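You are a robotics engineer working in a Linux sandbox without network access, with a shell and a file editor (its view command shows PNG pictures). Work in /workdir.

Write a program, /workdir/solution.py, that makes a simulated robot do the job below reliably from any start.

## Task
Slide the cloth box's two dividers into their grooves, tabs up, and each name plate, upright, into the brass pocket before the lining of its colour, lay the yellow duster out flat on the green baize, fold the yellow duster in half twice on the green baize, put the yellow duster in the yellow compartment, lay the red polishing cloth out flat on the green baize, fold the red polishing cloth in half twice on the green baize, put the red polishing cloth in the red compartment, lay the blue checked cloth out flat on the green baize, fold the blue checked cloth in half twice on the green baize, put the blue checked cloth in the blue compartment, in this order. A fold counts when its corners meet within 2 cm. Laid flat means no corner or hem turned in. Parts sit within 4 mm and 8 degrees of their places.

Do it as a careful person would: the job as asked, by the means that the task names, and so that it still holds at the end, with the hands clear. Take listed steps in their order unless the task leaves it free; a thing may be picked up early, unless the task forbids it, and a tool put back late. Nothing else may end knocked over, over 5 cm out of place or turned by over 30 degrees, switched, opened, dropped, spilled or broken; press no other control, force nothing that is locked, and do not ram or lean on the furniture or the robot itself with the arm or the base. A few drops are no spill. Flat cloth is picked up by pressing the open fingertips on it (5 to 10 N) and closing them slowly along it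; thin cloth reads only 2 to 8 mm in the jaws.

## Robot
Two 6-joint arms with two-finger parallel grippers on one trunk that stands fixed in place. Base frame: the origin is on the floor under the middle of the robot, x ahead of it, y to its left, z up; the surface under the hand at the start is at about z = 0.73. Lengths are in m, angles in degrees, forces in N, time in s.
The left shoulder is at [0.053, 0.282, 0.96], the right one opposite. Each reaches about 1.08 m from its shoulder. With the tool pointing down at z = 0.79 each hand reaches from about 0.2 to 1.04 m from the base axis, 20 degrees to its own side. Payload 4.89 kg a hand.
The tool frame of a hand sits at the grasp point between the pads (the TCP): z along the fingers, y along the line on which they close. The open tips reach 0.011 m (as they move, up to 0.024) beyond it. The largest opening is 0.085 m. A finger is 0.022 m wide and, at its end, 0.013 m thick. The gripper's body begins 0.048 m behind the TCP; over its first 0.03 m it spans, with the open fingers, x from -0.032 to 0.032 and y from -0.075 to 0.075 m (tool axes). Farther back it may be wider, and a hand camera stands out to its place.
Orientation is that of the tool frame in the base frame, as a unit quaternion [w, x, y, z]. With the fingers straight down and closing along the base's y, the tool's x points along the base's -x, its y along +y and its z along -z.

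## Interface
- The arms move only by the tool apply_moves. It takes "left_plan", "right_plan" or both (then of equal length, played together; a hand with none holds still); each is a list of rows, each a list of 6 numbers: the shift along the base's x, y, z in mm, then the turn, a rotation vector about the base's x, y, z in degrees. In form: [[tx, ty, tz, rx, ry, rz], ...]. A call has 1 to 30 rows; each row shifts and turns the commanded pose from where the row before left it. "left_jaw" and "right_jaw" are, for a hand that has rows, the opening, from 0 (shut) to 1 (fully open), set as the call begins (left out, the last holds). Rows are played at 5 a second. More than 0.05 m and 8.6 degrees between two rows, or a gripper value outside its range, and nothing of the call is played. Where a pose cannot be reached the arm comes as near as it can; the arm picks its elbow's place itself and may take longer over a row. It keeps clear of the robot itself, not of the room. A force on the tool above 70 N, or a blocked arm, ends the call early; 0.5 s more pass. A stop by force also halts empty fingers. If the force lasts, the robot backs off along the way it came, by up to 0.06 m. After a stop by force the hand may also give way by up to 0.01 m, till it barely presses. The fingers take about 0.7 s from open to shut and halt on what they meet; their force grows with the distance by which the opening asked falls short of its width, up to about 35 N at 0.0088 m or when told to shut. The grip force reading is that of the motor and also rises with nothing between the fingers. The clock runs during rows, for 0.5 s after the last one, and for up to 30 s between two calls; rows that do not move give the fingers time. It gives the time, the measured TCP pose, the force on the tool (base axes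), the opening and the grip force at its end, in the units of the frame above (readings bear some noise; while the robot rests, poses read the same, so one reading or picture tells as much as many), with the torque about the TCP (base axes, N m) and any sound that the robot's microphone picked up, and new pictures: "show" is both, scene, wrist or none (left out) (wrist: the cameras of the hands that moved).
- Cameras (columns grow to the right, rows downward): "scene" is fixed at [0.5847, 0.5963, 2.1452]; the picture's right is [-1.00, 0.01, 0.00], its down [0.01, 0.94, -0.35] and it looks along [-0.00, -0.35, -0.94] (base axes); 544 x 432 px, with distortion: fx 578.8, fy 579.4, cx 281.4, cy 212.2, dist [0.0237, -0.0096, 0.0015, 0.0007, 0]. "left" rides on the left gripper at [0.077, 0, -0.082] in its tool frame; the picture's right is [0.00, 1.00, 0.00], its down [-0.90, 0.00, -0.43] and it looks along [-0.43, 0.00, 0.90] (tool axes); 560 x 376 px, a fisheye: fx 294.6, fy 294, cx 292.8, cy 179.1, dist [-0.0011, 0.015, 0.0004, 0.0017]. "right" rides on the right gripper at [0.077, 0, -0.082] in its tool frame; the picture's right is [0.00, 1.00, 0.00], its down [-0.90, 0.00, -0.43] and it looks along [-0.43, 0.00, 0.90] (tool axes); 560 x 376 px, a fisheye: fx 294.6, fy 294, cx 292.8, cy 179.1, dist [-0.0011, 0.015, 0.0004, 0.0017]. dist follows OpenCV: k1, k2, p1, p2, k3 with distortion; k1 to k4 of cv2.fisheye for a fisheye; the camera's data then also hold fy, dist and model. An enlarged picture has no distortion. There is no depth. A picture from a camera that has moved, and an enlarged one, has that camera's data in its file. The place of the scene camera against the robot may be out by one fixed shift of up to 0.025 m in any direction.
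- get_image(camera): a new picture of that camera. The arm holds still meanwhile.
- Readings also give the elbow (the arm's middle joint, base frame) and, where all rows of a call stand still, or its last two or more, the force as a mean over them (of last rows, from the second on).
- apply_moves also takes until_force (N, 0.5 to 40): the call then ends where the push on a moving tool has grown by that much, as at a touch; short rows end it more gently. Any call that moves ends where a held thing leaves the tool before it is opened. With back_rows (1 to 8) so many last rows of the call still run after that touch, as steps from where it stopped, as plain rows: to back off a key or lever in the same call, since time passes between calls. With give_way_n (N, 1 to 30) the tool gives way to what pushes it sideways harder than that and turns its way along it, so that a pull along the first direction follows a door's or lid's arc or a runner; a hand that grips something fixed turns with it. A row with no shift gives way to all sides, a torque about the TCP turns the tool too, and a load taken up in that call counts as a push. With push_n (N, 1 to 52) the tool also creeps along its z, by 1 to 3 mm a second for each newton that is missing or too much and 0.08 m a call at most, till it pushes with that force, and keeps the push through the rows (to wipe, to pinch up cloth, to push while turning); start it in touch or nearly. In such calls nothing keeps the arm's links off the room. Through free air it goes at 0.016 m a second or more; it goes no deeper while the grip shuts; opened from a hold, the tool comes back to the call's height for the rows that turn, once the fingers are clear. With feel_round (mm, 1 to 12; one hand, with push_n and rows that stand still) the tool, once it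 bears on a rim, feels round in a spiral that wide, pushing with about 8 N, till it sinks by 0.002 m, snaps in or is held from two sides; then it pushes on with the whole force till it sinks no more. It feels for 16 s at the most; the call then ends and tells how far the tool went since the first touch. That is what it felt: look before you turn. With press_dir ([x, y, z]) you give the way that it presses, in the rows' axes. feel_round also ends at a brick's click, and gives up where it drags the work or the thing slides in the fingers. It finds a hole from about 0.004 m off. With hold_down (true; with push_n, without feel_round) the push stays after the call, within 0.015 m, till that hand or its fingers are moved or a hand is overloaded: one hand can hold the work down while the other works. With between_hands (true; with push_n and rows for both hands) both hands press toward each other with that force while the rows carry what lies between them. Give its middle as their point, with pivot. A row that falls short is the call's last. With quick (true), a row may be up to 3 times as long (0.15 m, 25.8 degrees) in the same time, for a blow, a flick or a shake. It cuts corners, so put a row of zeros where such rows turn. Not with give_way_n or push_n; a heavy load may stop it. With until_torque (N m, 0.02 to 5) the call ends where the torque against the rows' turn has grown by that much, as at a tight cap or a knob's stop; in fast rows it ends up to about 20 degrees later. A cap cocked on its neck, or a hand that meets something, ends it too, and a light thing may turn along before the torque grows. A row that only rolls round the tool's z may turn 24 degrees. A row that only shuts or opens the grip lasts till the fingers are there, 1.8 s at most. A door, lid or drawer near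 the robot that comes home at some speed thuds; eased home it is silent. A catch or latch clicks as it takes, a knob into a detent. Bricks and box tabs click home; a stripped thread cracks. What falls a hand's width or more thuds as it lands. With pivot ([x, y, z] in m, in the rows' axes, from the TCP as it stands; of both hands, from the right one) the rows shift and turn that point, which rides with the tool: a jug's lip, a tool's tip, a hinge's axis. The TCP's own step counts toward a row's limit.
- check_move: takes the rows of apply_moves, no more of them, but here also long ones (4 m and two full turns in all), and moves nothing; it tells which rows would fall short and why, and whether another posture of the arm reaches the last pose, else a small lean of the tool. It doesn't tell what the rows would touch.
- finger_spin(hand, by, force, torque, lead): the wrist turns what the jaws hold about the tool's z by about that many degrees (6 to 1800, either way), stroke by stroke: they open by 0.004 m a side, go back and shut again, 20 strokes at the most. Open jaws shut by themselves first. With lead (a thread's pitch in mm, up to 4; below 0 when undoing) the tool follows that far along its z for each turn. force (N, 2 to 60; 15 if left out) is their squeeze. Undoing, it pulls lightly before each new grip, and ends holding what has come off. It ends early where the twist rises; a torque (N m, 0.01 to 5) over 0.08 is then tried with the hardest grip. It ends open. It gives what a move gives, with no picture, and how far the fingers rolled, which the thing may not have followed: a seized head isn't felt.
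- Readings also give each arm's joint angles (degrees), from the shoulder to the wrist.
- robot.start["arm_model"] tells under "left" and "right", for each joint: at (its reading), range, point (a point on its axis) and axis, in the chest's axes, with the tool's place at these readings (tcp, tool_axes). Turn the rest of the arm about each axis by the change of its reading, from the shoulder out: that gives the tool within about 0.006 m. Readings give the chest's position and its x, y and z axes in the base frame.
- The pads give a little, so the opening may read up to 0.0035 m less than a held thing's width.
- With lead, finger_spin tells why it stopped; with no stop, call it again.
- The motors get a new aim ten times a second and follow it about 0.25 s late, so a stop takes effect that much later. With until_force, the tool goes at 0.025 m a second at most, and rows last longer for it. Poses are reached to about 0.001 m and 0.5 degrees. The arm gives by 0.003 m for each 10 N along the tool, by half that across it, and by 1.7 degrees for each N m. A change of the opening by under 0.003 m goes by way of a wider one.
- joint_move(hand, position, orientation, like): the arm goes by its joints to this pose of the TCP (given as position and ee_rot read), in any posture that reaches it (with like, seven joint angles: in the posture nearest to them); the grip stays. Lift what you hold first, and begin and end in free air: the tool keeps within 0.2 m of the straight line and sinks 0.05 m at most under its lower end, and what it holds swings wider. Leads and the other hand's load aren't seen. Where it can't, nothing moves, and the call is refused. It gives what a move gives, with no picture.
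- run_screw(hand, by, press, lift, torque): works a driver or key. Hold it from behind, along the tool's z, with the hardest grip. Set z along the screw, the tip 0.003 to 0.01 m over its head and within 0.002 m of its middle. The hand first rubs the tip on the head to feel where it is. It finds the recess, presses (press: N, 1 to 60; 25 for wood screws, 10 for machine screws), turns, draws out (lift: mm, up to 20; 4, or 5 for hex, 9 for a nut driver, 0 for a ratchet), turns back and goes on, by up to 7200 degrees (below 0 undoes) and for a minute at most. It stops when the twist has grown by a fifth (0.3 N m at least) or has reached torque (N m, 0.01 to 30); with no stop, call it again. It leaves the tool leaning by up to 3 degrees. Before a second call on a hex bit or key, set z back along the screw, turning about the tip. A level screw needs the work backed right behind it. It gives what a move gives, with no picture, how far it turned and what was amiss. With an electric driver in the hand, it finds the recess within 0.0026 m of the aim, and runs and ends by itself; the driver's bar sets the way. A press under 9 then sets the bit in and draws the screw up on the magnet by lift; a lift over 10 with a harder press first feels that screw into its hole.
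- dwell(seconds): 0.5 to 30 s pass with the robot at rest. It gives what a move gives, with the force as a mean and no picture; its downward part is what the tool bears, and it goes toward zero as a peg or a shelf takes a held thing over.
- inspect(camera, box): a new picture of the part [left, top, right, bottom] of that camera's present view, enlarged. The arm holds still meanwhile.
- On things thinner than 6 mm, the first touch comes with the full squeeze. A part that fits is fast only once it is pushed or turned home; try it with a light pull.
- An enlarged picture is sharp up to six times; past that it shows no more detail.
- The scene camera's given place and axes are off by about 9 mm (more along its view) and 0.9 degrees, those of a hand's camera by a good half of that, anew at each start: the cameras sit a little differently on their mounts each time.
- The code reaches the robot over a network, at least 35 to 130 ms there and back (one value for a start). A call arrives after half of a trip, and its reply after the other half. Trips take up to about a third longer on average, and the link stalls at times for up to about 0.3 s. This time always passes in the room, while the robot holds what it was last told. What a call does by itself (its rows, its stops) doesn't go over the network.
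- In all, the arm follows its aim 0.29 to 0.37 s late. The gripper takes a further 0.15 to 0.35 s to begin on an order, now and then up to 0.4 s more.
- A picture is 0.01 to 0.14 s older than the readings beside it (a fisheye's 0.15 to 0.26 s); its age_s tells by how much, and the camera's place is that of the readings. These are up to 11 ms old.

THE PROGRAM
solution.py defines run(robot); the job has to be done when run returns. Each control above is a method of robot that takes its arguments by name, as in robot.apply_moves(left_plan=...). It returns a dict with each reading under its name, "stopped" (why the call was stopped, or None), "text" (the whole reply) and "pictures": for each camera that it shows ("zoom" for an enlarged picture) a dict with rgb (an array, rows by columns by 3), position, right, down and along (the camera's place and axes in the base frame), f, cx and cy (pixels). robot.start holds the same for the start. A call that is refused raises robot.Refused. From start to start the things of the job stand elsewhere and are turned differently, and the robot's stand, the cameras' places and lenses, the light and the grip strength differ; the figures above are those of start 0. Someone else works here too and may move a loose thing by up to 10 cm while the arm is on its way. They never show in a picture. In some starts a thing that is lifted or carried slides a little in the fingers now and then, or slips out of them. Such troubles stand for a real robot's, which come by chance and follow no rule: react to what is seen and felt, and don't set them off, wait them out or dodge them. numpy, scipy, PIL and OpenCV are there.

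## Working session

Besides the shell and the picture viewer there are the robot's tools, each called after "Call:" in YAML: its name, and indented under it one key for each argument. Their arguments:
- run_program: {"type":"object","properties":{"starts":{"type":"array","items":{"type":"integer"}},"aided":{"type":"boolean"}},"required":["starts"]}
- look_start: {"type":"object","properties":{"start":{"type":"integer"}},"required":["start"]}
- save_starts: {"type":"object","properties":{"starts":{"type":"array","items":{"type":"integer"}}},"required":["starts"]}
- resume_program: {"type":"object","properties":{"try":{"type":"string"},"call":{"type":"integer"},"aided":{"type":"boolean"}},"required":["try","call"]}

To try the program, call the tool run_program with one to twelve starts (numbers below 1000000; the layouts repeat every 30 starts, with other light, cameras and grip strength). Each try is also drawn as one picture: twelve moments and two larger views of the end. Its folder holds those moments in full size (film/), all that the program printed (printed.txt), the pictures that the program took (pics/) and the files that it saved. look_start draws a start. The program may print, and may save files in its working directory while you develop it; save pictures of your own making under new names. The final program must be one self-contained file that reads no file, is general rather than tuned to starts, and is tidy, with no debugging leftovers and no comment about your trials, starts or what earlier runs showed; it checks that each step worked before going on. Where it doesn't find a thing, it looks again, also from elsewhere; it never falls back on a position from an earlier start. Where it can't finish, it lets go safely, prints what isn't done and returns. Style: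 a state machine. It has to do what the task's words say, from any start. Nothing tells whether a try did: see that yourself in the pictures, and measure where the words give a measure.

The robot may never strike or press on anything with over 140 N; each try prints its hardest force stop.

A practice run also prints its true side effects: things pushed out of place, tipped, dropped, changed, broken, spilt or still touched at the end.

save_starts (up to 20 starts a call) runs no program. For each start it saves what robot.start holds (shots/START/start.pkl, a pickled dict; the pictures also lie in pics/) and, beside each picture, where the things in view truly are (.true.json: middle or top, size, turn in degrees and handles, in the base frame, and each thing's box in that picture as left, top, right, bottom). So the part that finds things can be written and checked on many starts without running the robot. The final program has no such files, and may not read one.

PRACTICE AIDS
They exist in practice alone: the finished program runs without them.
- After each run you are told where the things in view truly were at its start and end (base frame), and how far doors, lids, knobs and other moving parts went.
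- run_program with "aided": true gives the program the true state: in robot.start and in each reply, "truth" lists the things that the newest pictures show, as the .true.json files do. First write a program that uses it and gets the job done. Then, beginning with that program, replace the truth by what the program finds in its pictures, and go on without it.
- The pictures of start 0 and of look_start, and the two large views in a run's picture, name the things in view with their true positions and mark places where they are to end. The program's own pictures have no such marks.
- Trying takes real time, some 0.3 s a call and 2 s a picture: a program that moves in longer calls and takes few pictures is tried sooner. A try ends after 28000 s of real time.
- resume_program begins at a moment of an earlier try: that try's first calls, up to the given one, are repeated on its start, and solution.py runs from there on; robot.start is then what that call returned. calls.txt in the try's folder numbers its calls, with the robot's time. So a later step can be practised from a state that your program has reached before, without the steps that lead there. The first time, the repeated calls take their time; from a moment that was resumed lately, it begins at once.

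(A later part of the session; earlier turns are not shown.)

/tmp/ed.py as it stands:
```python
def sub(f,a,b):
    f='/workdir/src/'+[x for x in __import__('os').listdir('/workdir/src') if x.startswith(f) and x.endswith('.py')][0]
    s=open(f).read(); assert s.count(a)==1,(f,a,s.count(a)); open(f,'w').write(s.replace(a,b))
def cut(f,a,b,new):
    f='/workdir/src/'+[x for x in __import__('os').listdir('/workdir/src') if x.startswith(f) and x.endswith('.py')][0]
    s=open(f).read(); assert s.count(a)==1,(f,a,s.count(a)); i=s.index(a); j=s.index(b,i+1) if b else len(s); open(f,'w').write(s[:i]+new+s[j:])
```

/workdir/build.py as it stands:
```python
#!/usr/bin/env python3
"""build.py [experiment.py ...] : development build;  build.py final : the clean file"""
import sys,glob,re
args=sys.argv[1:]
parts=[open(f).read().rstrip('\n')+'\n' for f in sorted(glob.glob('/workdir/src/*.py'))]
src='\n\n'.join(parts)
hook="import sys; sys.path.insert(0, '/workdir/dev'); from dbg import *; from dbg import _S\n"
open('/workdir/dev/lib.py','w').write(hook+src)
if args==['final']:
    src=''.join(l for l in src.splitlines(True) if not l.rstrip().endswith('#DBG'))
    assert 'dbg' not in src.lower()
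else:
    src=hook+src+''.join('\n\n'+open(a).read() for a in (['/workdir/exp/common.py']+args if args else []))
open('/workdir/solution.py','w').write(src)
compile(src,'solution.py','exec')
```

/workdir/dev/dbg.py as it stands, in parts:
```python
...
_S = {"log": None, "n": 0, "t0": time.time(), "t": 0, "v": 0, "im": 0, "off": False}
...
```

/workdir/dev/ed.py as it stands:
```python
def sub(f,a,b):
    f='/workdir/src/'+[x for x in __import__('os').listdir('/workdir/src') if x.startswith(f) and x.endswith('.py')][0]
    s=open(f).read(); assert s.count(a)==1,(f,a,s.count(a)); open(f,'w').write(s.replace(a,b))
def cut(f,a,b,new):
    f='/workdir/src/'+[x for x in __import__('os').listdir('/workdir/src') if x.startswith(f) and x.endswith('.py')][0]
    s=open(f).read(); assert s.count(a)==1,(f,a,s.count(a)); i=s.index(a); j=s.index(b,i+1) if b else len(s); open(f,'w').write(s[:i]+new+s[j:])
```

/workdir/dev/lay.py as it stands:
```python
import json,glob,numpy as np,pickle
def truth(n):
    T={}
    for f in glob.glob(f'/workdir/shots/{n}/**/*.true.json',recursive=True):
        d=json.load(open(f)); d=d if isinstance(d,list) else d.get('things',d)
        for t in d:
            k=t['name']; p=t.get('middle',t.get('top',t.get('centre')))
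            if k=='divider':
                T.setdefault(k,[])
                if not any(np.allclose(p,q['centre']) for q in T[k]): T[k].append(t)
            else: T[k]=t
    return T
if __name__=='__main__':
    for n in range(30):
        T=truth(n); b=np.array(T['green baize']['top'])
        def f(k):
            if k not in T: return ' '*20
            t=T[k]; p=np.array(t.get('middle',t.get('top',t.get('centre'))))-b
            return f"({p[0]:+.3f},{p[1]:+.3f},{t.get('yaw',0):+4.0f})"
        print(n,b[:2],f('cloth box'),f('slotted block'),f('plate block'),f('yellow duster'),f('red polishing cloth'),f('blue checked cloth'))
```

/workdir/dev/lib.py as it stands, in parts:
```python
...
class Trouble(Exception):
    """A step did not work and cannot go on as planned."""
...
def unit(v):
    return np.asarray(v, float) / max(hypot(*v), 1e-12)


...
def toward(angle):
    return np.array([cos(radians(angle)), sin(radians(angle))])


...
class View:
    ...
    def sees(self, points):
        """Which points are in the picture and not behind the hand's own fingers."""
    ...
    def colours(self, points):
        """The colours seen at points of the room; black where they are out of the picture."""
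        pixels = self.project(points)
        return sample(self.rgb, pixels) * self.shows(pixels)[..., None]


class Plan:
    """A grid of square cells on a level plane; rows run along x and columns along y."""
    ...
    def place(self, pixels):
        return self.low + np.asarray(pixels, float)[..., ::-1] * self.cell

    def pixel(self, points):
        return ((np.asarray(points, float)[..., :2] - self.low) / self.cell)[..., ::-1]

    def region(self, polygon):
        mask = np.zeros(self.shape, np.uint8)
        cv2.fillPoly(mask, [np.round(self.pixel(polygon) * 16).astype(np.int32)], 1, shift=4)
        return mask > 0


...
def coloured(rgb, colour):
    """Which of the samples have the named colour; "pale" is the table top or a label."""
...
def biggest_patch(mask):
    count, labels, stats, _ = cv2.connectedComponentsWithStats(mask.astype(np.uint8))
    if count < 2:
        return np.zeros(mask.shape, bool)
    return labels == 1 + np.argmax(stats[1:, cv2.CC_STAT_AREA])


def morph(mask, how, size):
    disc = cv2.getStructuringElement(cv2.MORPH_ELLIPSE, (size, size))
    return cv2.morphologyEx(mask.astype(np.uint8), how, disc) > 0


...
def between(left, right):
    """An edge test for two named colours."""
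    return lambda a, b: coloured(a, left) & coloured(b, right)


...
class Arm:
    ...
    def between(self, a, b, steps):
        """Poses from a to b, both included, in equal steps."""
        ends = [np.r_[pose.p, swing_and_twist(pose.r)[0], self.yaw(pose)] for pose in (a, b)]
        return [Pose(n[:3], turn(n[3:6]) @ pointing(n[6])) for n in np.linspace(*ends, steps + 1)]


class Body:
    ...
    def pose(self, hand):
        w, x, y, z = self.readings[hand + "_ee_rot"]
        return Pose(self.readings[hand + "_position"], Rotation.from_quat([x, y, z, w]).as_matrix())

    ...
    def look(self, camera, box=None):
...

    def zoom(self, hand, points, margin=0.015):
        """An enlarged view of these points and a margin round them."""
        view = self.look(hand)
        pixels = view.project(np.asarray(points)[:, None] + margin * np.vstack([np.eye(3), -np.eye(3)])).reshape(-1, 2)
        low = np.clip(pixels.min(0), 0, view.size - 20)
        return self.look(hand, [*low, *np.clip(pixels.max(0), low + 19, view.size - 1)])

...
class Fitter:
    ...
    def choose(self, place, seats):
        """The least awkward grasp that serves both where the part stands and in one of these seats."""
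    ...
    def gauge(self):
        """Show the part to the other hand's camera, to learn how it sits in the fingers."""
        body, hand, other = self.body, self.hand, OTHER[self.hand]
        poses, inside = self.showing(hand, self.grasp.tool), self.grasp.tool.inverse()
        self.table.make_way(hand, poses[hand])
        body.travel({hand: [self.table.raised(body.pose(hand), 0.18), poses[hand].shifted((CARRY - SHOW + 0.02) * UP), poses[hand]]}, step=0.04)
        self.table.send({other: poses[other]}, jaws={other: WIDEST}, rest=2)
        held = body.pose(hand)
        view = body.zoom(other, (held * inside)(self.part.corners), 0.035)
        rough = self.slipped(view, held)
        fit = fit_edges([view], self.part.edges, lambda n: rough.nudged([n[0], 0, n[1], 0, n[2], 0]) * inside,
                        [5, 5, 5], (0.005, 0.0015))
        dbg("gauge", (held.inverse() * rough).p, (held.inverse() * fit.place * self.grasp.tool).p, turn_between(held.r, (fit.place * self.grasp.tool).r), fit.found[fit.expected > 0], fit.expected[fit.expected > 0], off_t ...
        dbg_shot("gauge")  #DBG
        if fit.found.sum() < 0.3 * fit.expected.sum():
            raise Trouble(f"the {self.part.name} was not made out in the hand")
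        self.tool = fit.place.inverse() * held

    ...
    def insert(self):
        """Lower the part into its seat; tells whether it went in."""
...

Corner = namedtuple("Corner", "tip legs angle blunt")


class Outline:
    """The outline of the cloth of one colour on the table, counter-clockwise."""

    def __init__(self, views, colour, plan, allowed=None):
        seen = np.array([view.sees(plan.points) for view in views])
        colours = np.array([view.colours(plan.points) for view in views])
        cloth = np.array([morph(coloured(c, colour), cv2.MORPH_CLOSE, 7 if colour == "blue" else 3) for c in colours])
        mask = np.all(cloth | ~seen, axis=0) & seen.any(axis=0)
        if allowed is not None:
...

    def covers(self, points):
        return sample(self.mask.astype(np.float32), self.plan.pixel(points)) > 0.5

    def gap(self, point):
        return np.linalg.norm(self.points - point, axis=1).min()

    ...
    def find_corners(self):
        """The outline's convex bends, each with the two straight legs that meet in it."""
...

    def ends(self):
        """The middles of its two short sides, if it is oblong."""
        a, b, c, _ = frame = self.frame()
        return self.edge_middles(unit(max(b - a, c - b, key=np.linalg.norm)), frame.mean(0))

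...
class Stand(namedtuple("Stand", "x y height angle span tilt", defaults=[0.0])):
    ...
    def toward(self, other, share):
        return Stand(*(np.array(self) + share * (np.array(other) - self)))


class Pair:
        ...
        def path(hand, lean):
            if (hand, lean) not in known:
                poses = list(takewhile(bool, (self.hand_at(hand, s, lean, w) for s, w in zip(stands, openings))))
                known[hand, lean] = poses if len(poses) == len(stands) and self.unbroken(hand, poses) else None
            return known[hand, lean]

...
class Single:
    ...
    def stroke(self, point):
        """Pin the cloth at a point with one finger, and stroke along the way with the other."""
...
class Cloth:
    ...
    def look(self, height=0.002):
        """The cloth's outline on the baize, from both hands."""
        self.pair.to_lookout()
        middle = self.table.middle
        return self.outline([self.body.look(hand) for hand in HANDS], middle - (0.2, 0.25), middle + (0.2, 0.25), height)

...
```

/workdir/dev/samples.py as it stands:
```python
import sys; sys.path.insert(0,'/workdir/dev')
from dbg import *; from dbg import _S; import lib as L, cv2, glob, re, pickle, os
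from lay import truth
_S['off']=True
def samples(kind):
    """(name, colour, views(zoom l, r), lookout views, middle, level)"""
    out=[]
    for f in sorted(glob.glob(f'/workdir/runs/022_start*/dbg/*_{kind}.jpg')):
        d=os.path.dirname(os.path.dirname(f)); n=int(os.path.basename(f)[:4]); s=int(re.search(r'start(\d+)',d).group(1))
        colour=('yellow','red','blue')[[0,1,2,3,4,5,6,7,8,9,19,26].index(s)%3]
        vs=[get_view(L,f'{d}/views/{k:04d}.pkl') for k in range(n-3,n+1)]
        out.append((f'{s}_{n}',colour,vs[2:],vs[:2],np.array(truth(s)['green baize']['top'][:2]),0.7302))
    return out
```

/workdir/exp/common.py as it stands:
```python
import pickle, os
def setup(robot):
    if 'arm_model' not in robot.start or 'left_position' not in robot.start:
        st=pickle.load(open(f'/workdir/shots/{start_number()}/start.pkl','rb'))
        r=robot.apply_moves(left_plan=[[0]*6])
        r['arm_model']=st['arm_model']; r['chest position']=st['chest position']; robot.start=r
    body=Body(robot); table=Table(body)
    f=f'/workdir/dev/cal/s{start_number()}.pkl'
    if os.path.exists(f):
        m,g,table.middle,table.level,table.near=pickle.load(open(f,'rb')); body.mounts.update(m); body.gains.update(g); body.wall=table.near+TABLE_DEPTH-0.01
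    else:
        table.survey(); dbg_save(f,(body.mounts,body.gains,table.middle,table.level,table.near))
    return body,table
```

View /workdir/v/a.png

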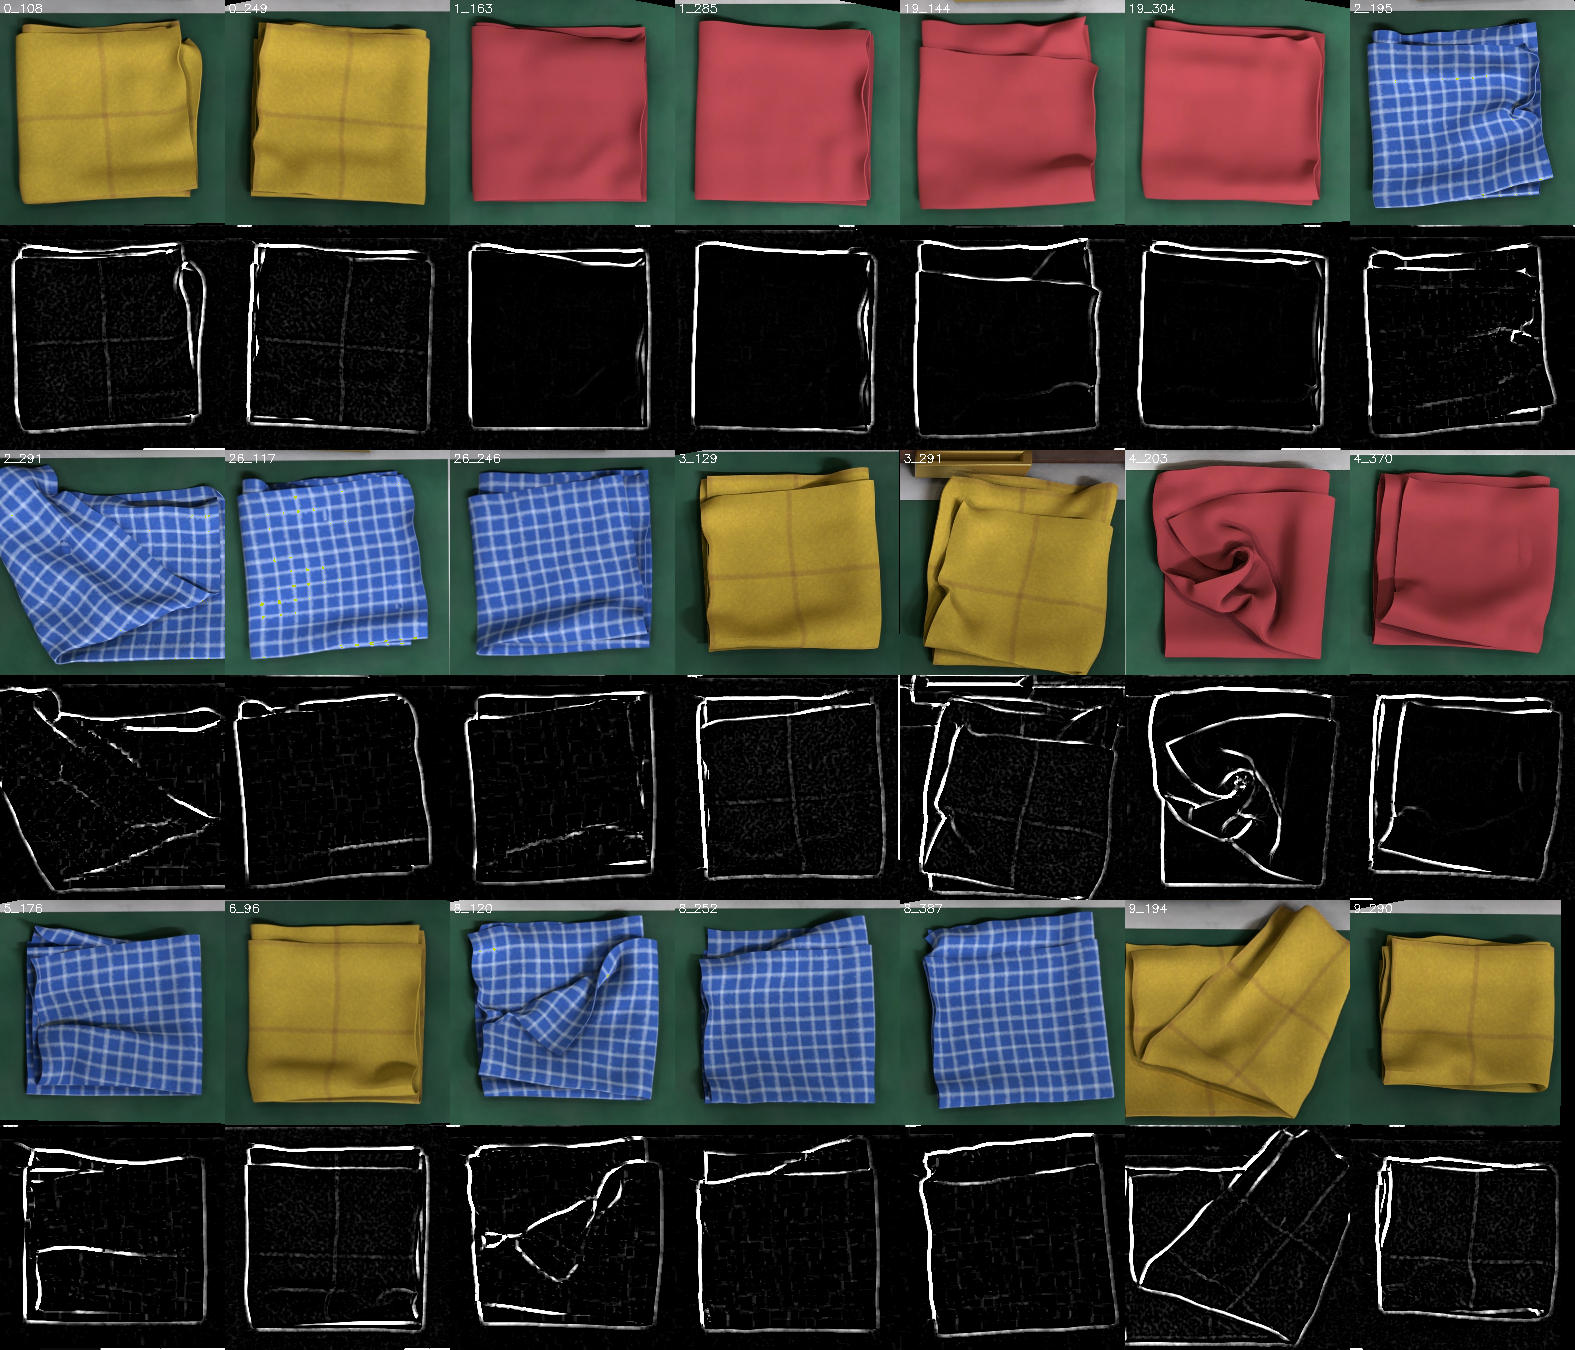

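```bash
cd /workdir; cp -r src /tmp/src_026; cat > /tmp/p1.py <<'EOF'
import sys; sys.path.insert(0,'/workdir/dev')
from ed import *
cut('e_','class Outline:','    def covers(self','''def patch_of(colour, views, plan, visible):
    """The cells of a plan that have a colour in all views in which they are visible, and those visible in none."""
    shown = [morph(coloured(view.colours(plan.points), colour), cv2.MORPH_CLOSE,
                   2 * int((0.003 if colour == "blue" else 0.001) / plan.cell) + 1) for view in views]
    unseen = ~np.any(visible, axis=0)
    _S["picture"] = sum(v.colours(plan.points) * s[..., None] for v, s in zip(views, visible)) / np.maximum(np.sum(visible, 0), 1)[..., None]  #DBG
    return morph(np.all(shown | ~np.array(visible), axis=0) & ~unseen, cv2.MORPH_OPEN, 3), unseen


def hem_lines(view, colour, plan):
    """The cells of a plan that lie in a thin dark line, as along the edge of a layer of cloth."""
    light = cv2.GaussianBlur(np.log(view.colours(plan.points).max(axis=-1) + 5), (0, 0), 0.6)
    if colour == "blue":
        light = cv2.morphologyEx(light, cv2.MORPH_OPEN, np.ones((7, 7), np.uint8))
    depth = cv2.morphologyEx(light, cv2.MORPH_BLACKHAT, cv2.getStructuringElement(cv2.MORPH_ELLIPSE, (5, 5)))
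    _, labels = cv2.connectedComponents(((depth > 0.055) & view.sees(plan.points)).astype(np.uint8))
    return (labels > 0) & (np.bincount(labels.ravel(), (depth > 0.09).ravel())[labels] > 5)


def top_layer(views, colour, whole):
    """The outline of the uppermost layer of a folded cloth: what its middle is joined to without a hem between."""
    plan = Plan(whole.points.min(0) - 0.01, whole.points.max(0) + 0.01, whole.plan.points[0, 0, 2], 0.0008)
    smooth = plan.region(whole.points) & ~np.any([hem_lines(view, colour, plan) for view in views], axis=0)
    core = biggest_patch(morph(smooth, cv2.MORPH_ERODE, 15))
    _S["picture"] = sum(v.colours(plan.points) for v in views) / len(views) * (0.6 + 0.4 * smooth[..., None])  #DBG
    return Outline(morph(core, cv2.MORPH_DILATE, 19), plan)


class Outline:
    """The outline of the biggest patch of a plan's cells, counter-clockwise."""

    def __init__(self, mask, plan):
        self.picture = _S["picture"]  #DBG
        contours, _ = cv2.findContours(biggest_patch(mask).astype(np.uint8), cv2.RETR_EXTERNAL, cv2.CHAIN_APPROX_NONE)
        if not contours:
            raise Trouble("the cloth is not where it was looked for")
        self.plan, self.points = plan, plan.place(contours[0][:, 0])
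        x, y = self.points.T
        area = np.sum(x * np.roll(y, -1) - y * np.roll(x, -1)) / 2
        self.points, self.area = self.points[::1 if area > 0 else -1], abs(area)
        self.mask = plan.region(self.points)
        rows, columns = np.nonzero(self.mask)
        self.middle = plan.place([columns.mean(), rows.mean()])
        self.corners = self.find_corners() if self.area > 0.002 else []

    def runs_into(self, unseen):
        """Whether it may go on where nothing was seen."""
        unseen[[0, -1]] = unseen[:, [0, -1]] = True
        return np.sum(morph(unseen, cv2.MORPH_DILATE, 5) & self.mask) * self.plan.cell > 0.05

''')
sub('e_','''    def ends(self):''','''    def squared(self):
        """Where its four sides would meet if they ran straight on, and how much is missing at each of these points."""
        frame, tips = self.frame(), []
        for before, point, after in zip(np.roll(frame, 1, axis=0), frame, np.roll(frame, -1, axis=0)):
            axes = np.array([unit(after - point), unit(before - point)])
            local = (self.points - point) @ axes.T
            local -= (first := local[np.argmin(local.sum(axis=1))])
            lines = []
            for along, depth in (local.T, local.T[::-1]):
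                near = (along > 0.022) & (along < 0.065) & (depth < 0.6 * along)
                slope = np.clip(np.polyfit(along[near], depth[near], 1)[0], -0.25, 0.25) if near.sum() > 20 else 0.0
                lines.append((slope, np.median((depth - slope * along)[near]) if near.any() else 0.0))
            (a, b), (c, d) = lines
            tips.append(point + (first + np.linalg.solve([[-a, 1], [1, -c]], [b, d])) @ axes)
        return np.array(tips), np.array([0.0 if self.covers(tip) else self.gap(tip) for tip in tips])

    def ends(self):''')
sub('b_','''    def zoom(self, hand, points, margin=0.015):
        """An enlarged view of these points and a margin round them."""
        view = self.look(hand)
''','''    def zoom(self, view, points, margin=0.015):
        """An enlargement, from a camera that still has this view, of these points and a margin round them."""
''')
sub('b_','return self.look(hand, [*low','return self.look(view.camera, [*low')
sub('d_','body.zoom(other, (held','body.zoom(body.look(other), (held')
EOF
python3 /tmp/p1.py; python3 build.py; cat > dev/t_top.py <<'EOF'
import sys; sys.path.insert(0,'/workdir/dev')
from samples import *
import time
kind=sys.argv[1]; tiles=[]; N=7 if kind=='packet' else 4
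for name,colour,zs,ls,mid,level in samples(kind)[int(sys.argv[2]):int(sys.argv[3])]:
    plan=L.Plan(mid-(0.2,0.25),mid+(0.2,0.25),level+0.004,0.001); t0=time.time()
    o=L.Outline(L.patch_of(colour,ls,plan,[v.sees(plan.points) for v in ls])[0],plan); c=o.frame().mean(0)
    top=L.top_layer(zs,colour,o); tips,bl=top.squared(); t0=time.time()-t0
    h=np.array([0.09,0.09 if kind=='packet' else 0.155]); plan=L.Plan(c-h,c+h,level+0.004,0.0008); im=np.ascontiguousarray(zs[int(c[1]<mid[1])].colours(plan.points)).astype(np.uint8)
    cv2.polylines(im,[np.round(plan.pixel(top.points)).astype(np.int32)],True,(255,255,255),1)
    for t in tips: cv2.circle(im,tuple(int(round(x)) for x in plan.pixel(t)),3,(255,0,255),-1)
    t=np.ascontiguousarray(im[::-1,::-1]); cv2.putText(t,name+' '+str(np.round(bl*1000).astype(int)),(30,115),0,0.45,(0,0,0),1); tiles.append(t)
print(t0)
while len(tiles)%N: tiles.append(0*tiles[0])
cv2.imwrite('/workdir/v/a.png',np.vstack([np.hstack(tiles[i:i+N]) for i in range(0,len(tiles),N)])[...,::-1])
EOF
python3 dev/t_top.py strip 0 20
```

```text
0.4310173988342285Traceback (most recent call last):
  File "/workdir/dev/t_top.py", line 15, in <module>
    cv2.imwrite('/workdir/v/a.png',np.vstack([np.hstack(tiles[i:i+N]) for i in range(0,len(tiles),N)])[...,::-1])
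                                   ~~~~~~~~~^^^^^^^^^^^^^^^^^^^^^^^^^^^^^^^^^^^^^^^^^^^^^^^^^^^^^^^^^^
    return _nx.concatenate(arrs, 0, dtype=dtype, casting=casting)
           ~~~~~~~~~~~~~~~^^^^^^^^^^^^^^^^^^^^^^^^^^^^^^^^^^^^^^^
ValueError: all the input array dimensions except for the concatenation axis must match exactly, but along dimension 1, the array at index 0 has size 1552 and the array at index 2 has size 1551
```

View /workdir/v/a.png

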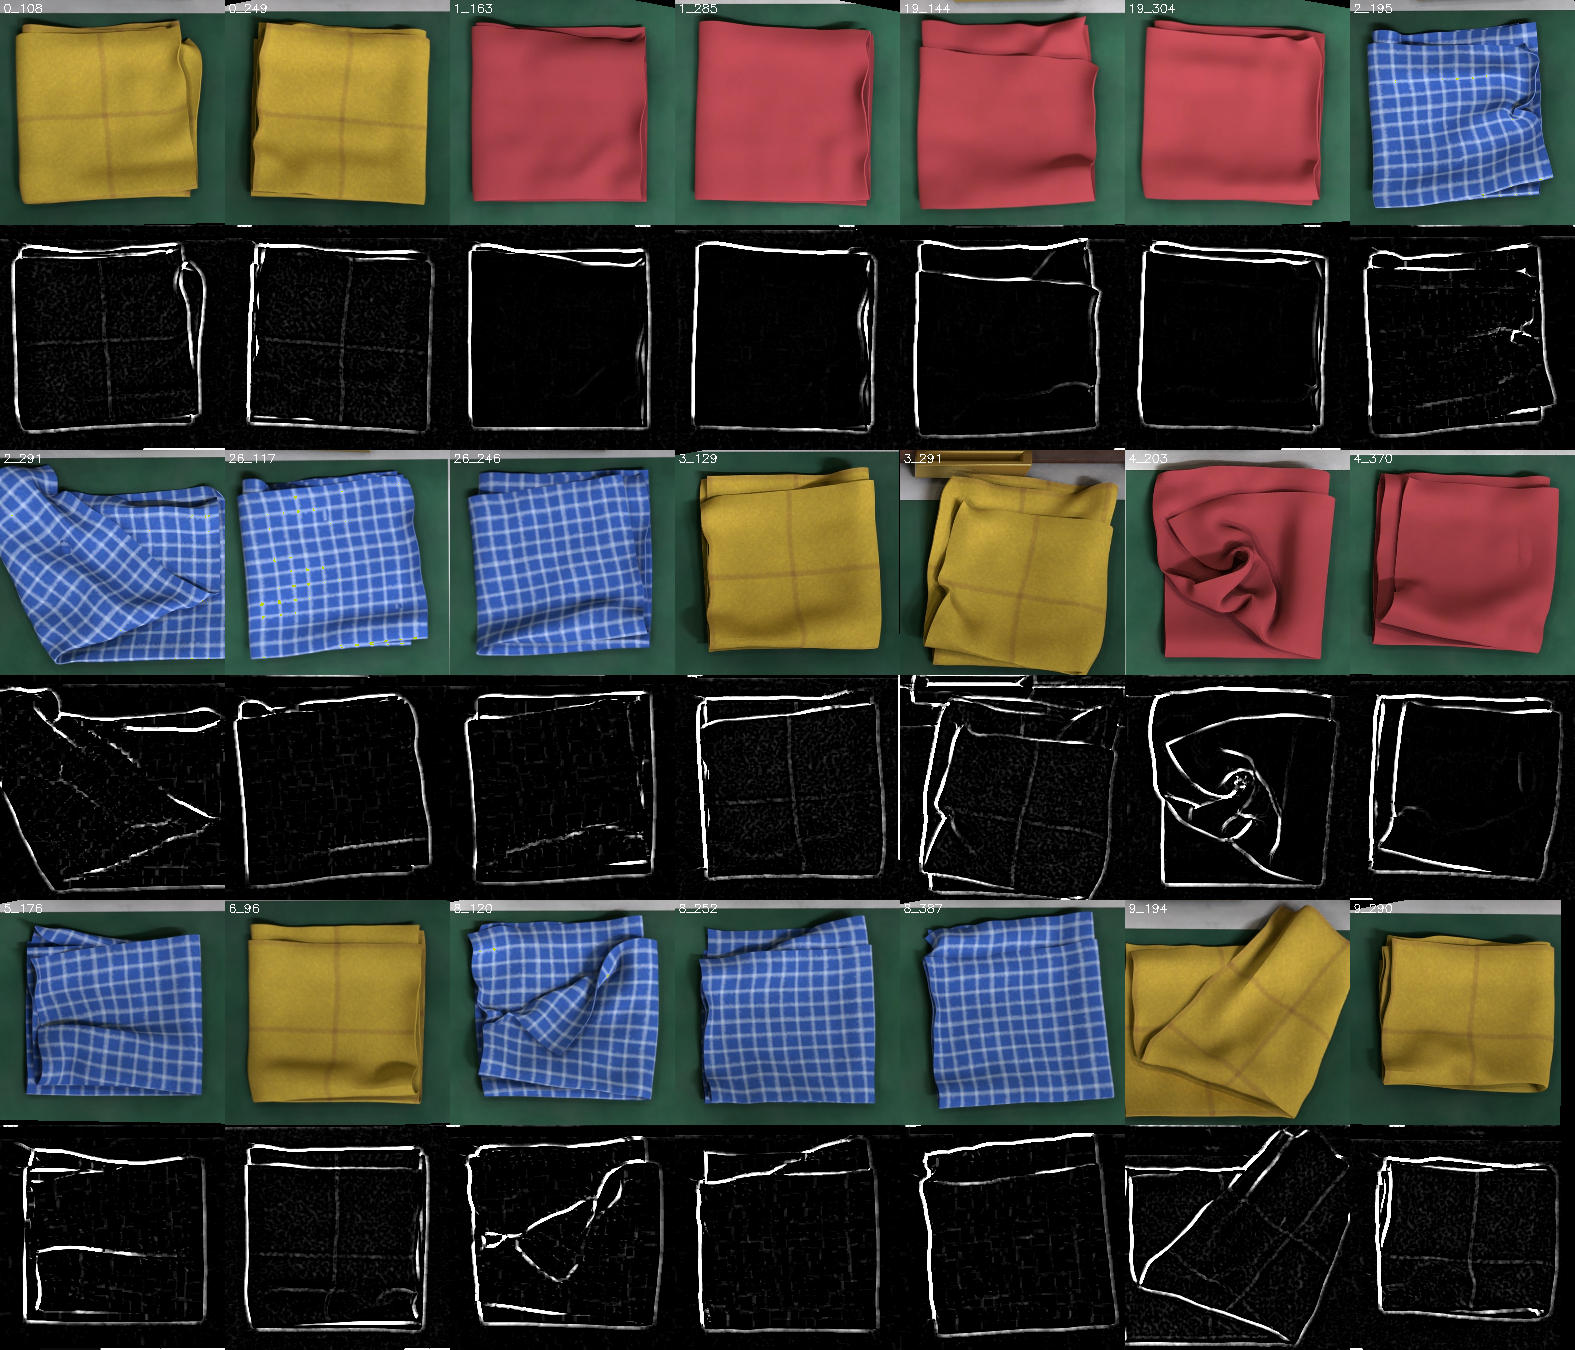

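```bash
cd /workdir; sed -i 's/0.09 if kind==.packet. else 0.155/0.09 if kind=="packet" else 0.156/' dev/t_top.py; python3 dev/t_top.py strip 0 20 && python3 -c "
import cv2; im=cv2.imread('/workdir/v/a.png'); cv2.imwrite('/workdir/v/a.png',cv2.resize(im,None,fx=0.8,fy=0.8,interpolation=cv2.INTER_AREA))"
```

```text
0.38430309295654297
```

View /workdir/v/a.png

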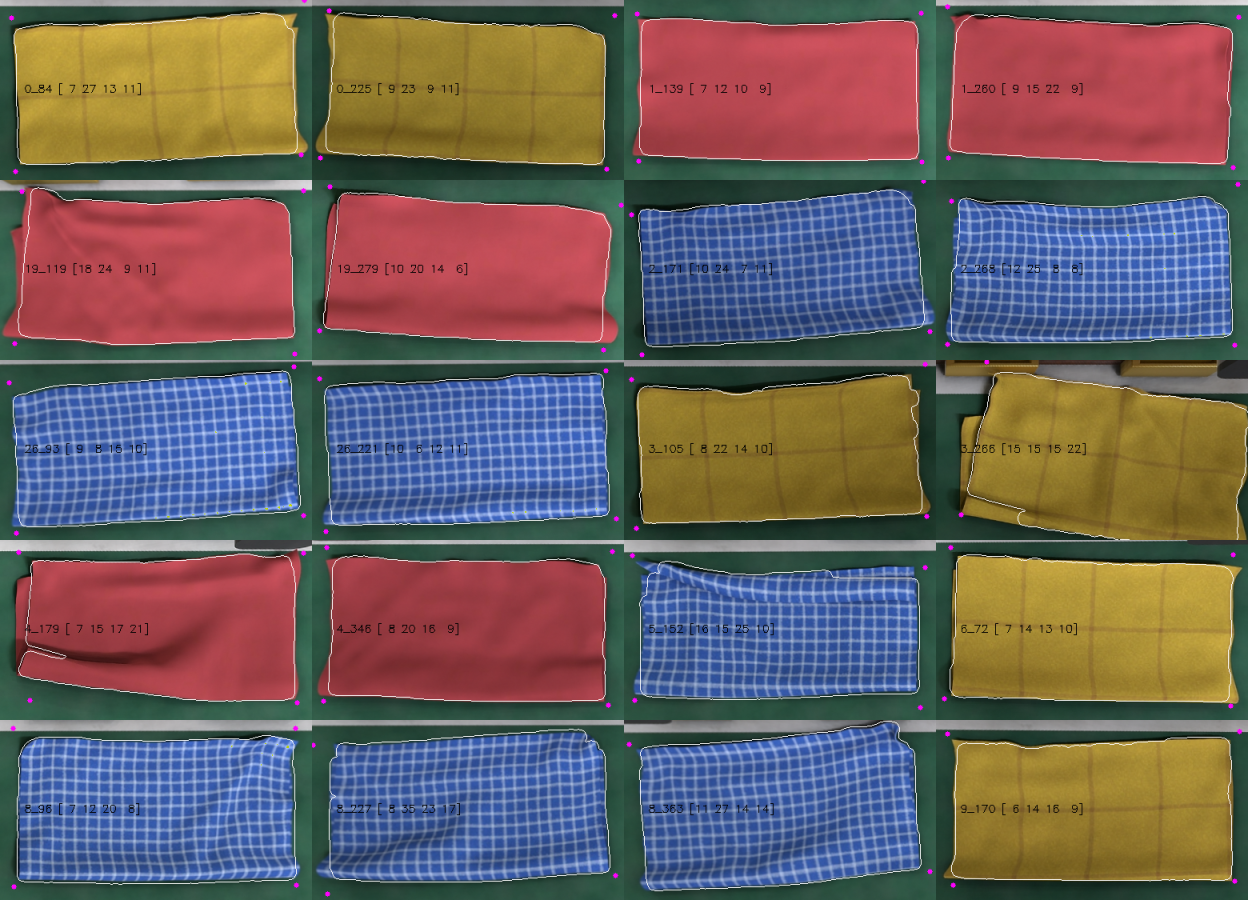

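```bash
cd /workdir; python3 - <<'EOF'
import sys; sys.path.insert(0,'/workdir/dev')
from ed import *
cut('e_','''            local = (self.points - point) @ axes.T''','''            lines = []''','''            outermost = self.points[np.argmin(self.points @ axes.sum(axis=0))]
            local = (self.points - outermost) @ axes.T
''')
sub('e_','tips.append(point + (first + np.linalg.solve([[-a, 1], [1, -c]], [b, d])) @ axes)','tips.append(outermost + np.linalg.solve([[-a, 1], [1, -c]], [b, d]) @ axes)')
EOF
python3 build.py; python3 dev/t_top.py strip 0 20; cp v/a.png /tmp/s.png; python3 dev/t_top.py packet 0 21;  python3 -c "
import cv2,numpy as np; a=cv2.imread('/tmp/s.png'); b=cv2.imread('/workdir/v/a.png'); b=cv2.resize(b,(a.shape[1],b.shape[0])); im=np.vstack([a,b]); cv2.imwrite('/workdir/v/a.png',cv2.resize(im,None,fx=0.8,fy=0.8,interpolation=cv2.INTER_AREA))"
```

```text
0.49806642532348633
0.37575411796569824
```

View /workdir/v/a.png

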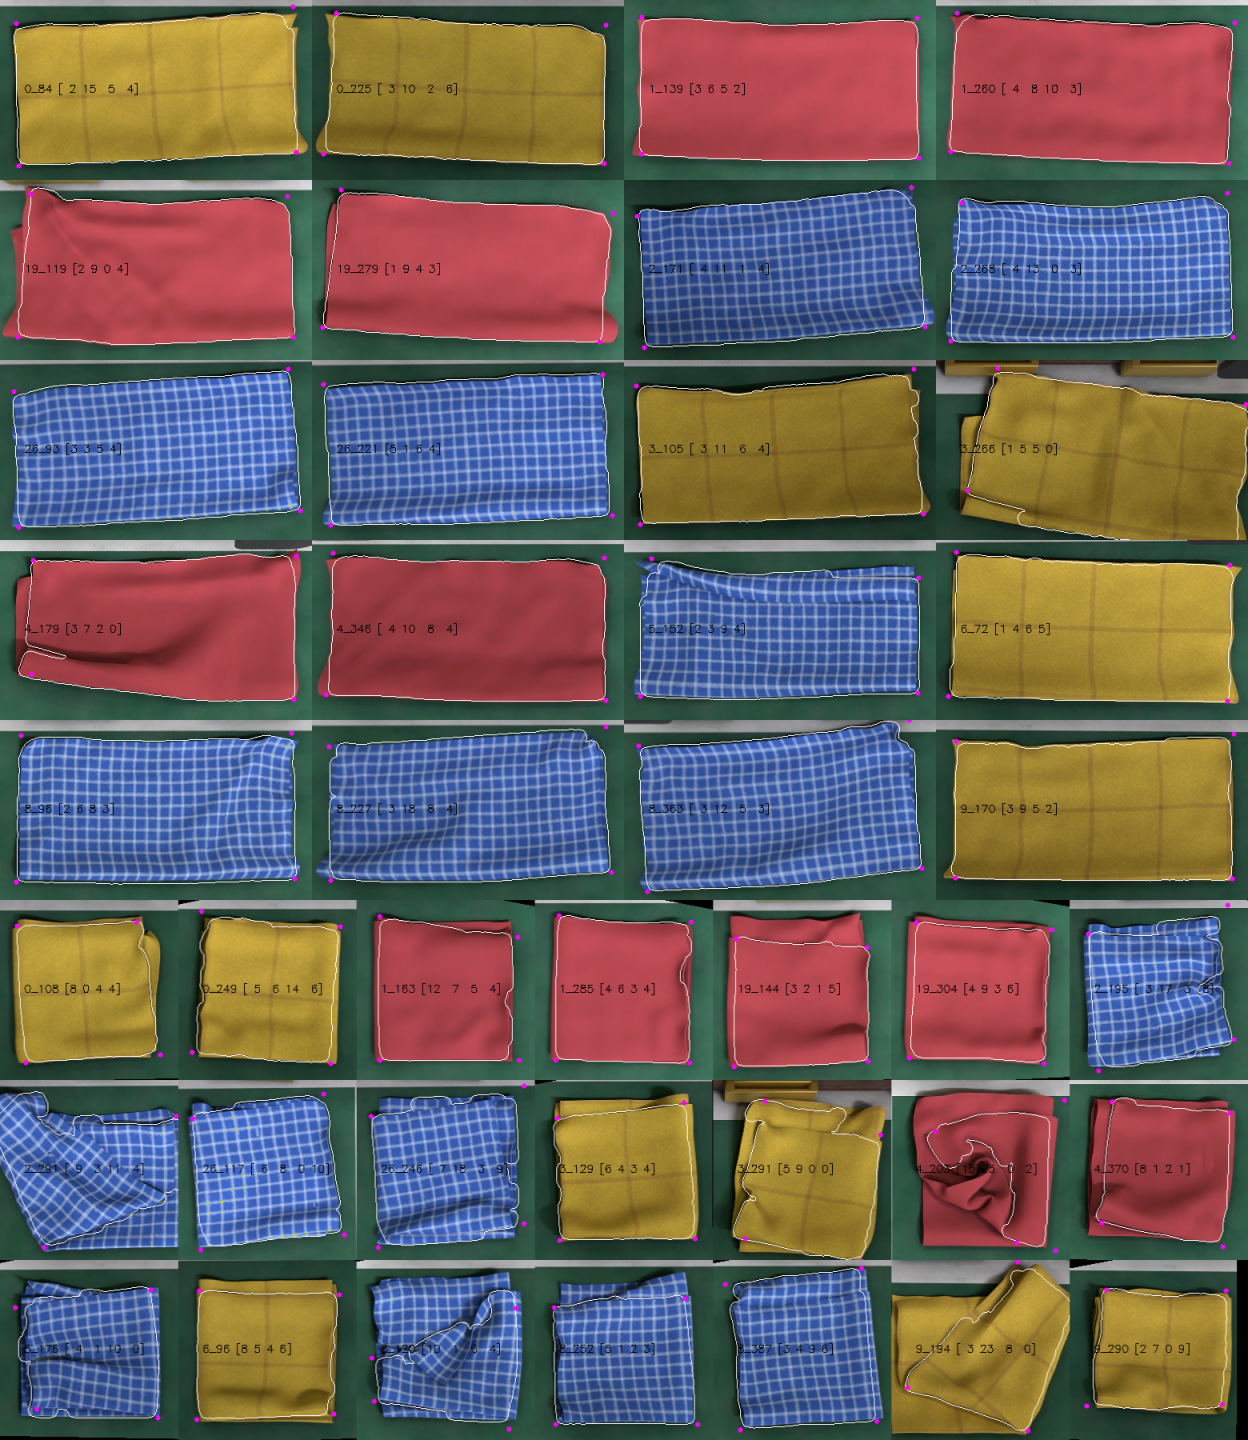

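```bash
cd /workdir; cat > dev/t_blue.py <<'EOF'
import sys; sys.path.insert(0,'/workdir/dev')
from samples import *
tiles=[]
for name,colour,zs,ls,mid,level in samples('packet'):
    if colour!='blue' or name in('2_291',): continue
    plan=L.Plan(mid-(0.2,0.25),mid+(0.2,0.25),level+0.004,0.001)
    o=L.Outline(L.patch_of(colour,ls,plan,[v.sees(plan.points) for v in ls])[0],plan); c=o.frame().mean(0)
    plan=L.Plan(c-0.088,c+0.088,level+0.004,0.0008); col=[zs[0].colours(plan.points)]; ins=L.morph(plan.region(o.points),cv2.MORPH_ERODE,9)
    for v in zs:
        im=v.colours(plan.points); hp=im-cv2.GaussianBlur(im,(0,0),4); 
        b=im[...,2]; ratio=im[...,0]/(b+5); hr=ratio-cv2.GaussianBlur(ratio,(0,0),4)
        k=(hp[...,2]*hr)[ins].sum()/(hp[...,0]*hr)[ins].sum(); print(name,round(float(k),2),np.percentile(im[ins],[20,90],axis=0).round().tolist())
        g=cv2.GaussianBlur(np.log(np.maximum(b-k*im[...,0],0)+5),(0,0),0.6)
        g=cv2.morphologyEx(g,cv2.MORPH_OPEN,np.ones((3,3),np.uint8))
        r=cv2.morphologyEx(g,cv2.MORPH_BLACKHAT,cv2.getStructuringElement(cv2.MORPH_ELLIPSE,(5,5)))
        col.append(np.dstack([np.clip(r*1500,0,255)]*3))
    tiles.append(np.vstack([t[::-1,::-1] for t in col]).astype(np.uint8))
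cv2.imwrite('/workdir/v/a.png',np.hstack(tiles)[...,::-1])
EOF
python3 dev/t_blue.py
```

```text
2_195 0.47 [[43.0, 71.0, 134.0], [110.0, 132.0, 183.0]]
2_195 0.49 [[52.0, 85.0, 158.0], [132.0, 158.0, 214.0]]
26_117 0.48 [[55.0, 91.0, 173.0], [135.0, 160.0, 221.0]]
26_117 0.47 [[60.0, 98.0, 184.0], [142.0, 169.0, 230.0]]
26_246 0.48 [[49.0, 80.0, 149.0], [123.0, 147.0, 203.0]]
26_246 0.47 [[53.0, 86.0, 158.0], [128.0, 153.0, 209.0]]
5_176 0.5 [[44.0, 72.0, 135.0], [112.0, 134.0, 181.0]]
5_176 0.46 [[51.0, 84.0, 156.0], [129.0, 154.0, 205.0]]
8_120 0.49 [[47.0, 75.0, 133.0], [122.0, 146.0, 197.0]]
8_120 0.48 [[43.0, 69.0, 125.0], [108.0, 130.0, 177.0]]
8_252 0.47 [[47.0, 76.0, 139.0], [120.0, 143.0, 191.0]]
8_252 0.48 [[44.0, 72.0, 133.0], [111.0, 133.0, 180.0]]
8_387 0.46 [[48.0, 78.0, 144.0], [119.0, 142.0, 187.0]]
8_387 0.48 [[44.0, 73.0, 137.0], [110.0, 132.0, 177.0]]
```

View /workdir/v/a.png

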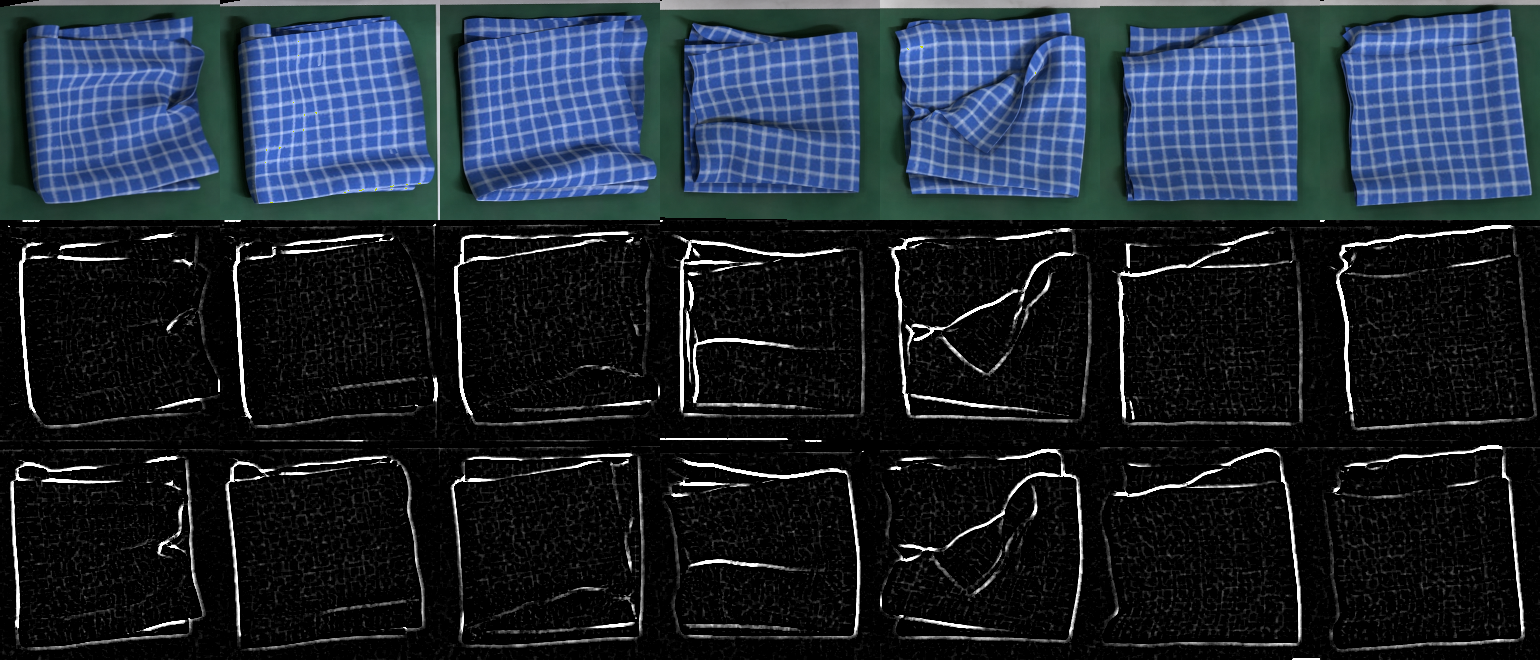

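```bash
cd /workdir; python3 - <<'EOF'
import sys; sys.path.insert(0,'/workdir/dev')
from ed import *
cut('e_','def hem_lines','class Outline:','''def hem_lines(view, colour, plan):
    """The cells of a plan that lie in a thin dark line, as along the edge of a layer of cloth."""
    light = np.log(np.maximum(view.colours(plan.points) @ np.float32(PLAIN[colour]), 0) + 5)
    depth = cv2.morphologyEx(cv2.GaussianBlur(light, (0, 0), 0.6), cv2.MORPH_BLACKHAT, np.ones((5, 5), np.uint8))
    offsets = np.indices((11, 11)).T - 5
    strokes = [np.maximum(1 - np.abs(offsets @ toward(angle)), 0) for angle in range(0, 180, 15)]
    lasting = np.max([cv2.filter2D(depth, -1, stroke / stroke.sum()) for stroke in strokes], axis=0)
    noise = np.median(lasting[coloured(view.colours(plan.points), colour)])
    return (np.minimum(lasting, depth) > 0.042 + noise) & view.sees(plan.points)


def top_layer(views, colour, whole):
    """The outline of the uppermost layer of a folded cloth: what its middle is joined to without a hem between."""
    plan = Plan(whole.points.min(0) - 0.01, whole.points.max(0) + 0.01, whole.plan.points[0, 0, 2], 0.0008)
    nearest = np.argmin([np.linalg.norm(plan.points - view.pose.p, axis=-1) for view in views], axis=0)
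    smooth = plan.region(whole.points) & ~np.choose(nearest, [hem_lines(view, colour, plan) for view in views])
    core = biggest_patch(morph(smooth, cv2.MORPH_ERODE, 15))
    _S["picture"] = np.choose(nearest[..., None], [v.colours(plan.points) for v in views]) * (0.5 + 0.5 * smooth[..., None])  #DBG
    return Outline(morph(core, cv2.MORPH_DILATE, 19), plan)


''')
sub('e_','''Corner = namedtuple''','''# Weights of red, green and blue that give a cloth's shading without its pattern.
PLAIN = {"yellow": (1, 0, 0), "red": (1, 0, 0), "blue": (-0.48, 0, 1)}

Corner = namedtuple''')
sub('e_','-0.25, 0.25) if','-0.1, 0.1) if')
s=open('/workdir/dev/t_top.py').read().replace("cv2.polylines(im","im=np.ascontiguousarray(top.picture).astype(np.uint8); plan=top.plan; cv2.polylines(im").replace("t=np.ascontiguousarray(im[::-1,::-1]);","t=np.zeros((210,210 if kind=='packet' else 380,3),np.uint8); im=im[::-1,::-1][:t.shape[0],:t.shape[1]]; t[:im.shape[0],:im.shape[1]]=im;")
open('/workdir/dev/t_top.py','w').write(s)
EOF
python3 build.py; python3 dev/t_top.py packet 0 21
```

```text
0.3670992851257324
```

View /workdir/v/a.png

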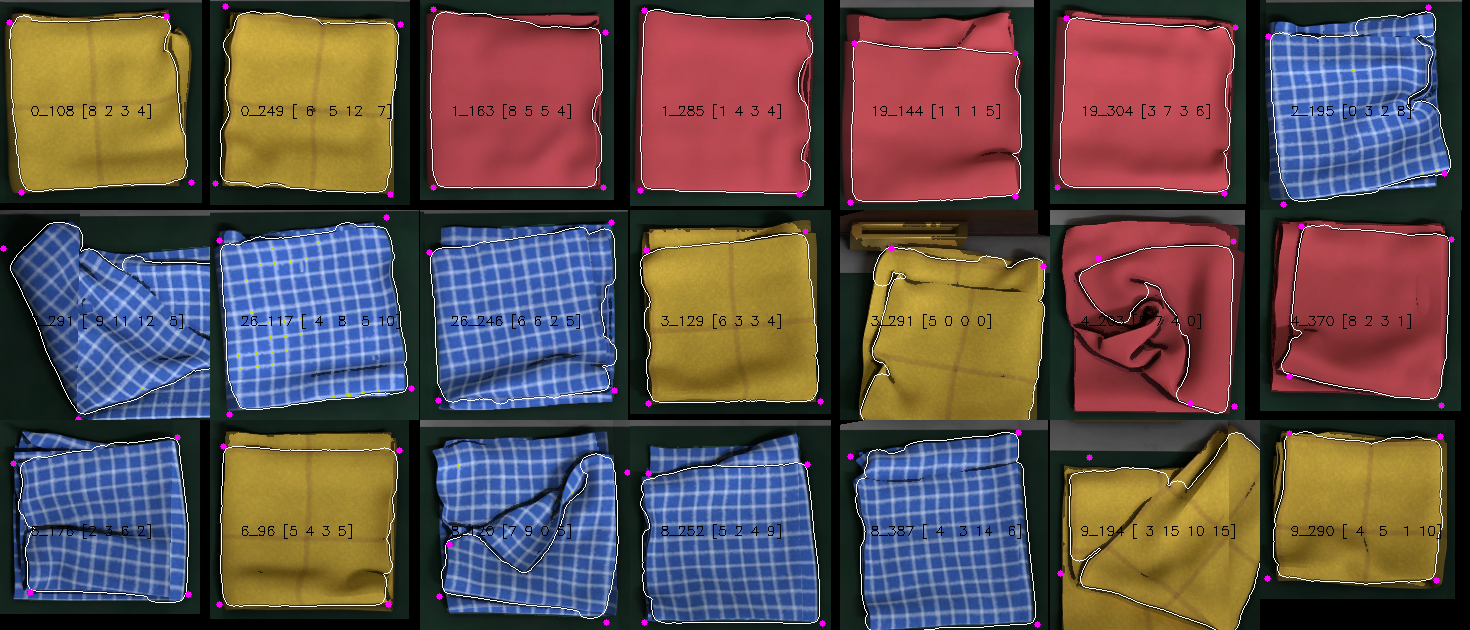

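```bash
cd /workdir; python3 - <<'EOF'
import sys; sys.path.insert(0,'/workdir/dev')
from ed import *
sub('e_','''    core = biggest_patch(morph(smooth, cv2.MORPH_ERODE, 15))
''','''    core = biggest_patch(cv2.erode(smooth.astype(np.uint8), np.ones((37, 37), np.uint8), borderValue=0))
''')
sub('e_','Outline(morph(core, cv2.MORPH_DILATE, 19), plan)','Outline(cv2.dilate(core.astype(np.uint8), np.ones((41, 41), np.uint8)), plan)')
sub('e_','> 0.042 + noise','> 0.035 + noise')
EOF
python3 build.py; python3 dev/t_top.py packet 0 21; cp v/a.png /tmp/s.png; python3 dev/t_top.py strip 0 12;  python3 -c "
import cv2,numpy as np; a=cv2.imread('/tmp/s.png'); b=cv2.imread('/workdir/v/a.png'); b=cv2.resize(b,(a.shape[1],b.shape[0])); im=np.vstack([a,b]); cv2.imwrite('/workdir/v/a.png',cv2.resize(im,None,fx=0.8,fy=0.8,interpolation=cv2.INTER_AREA))"
```

```text
0.5458271503448486
0.7046539783477783
```

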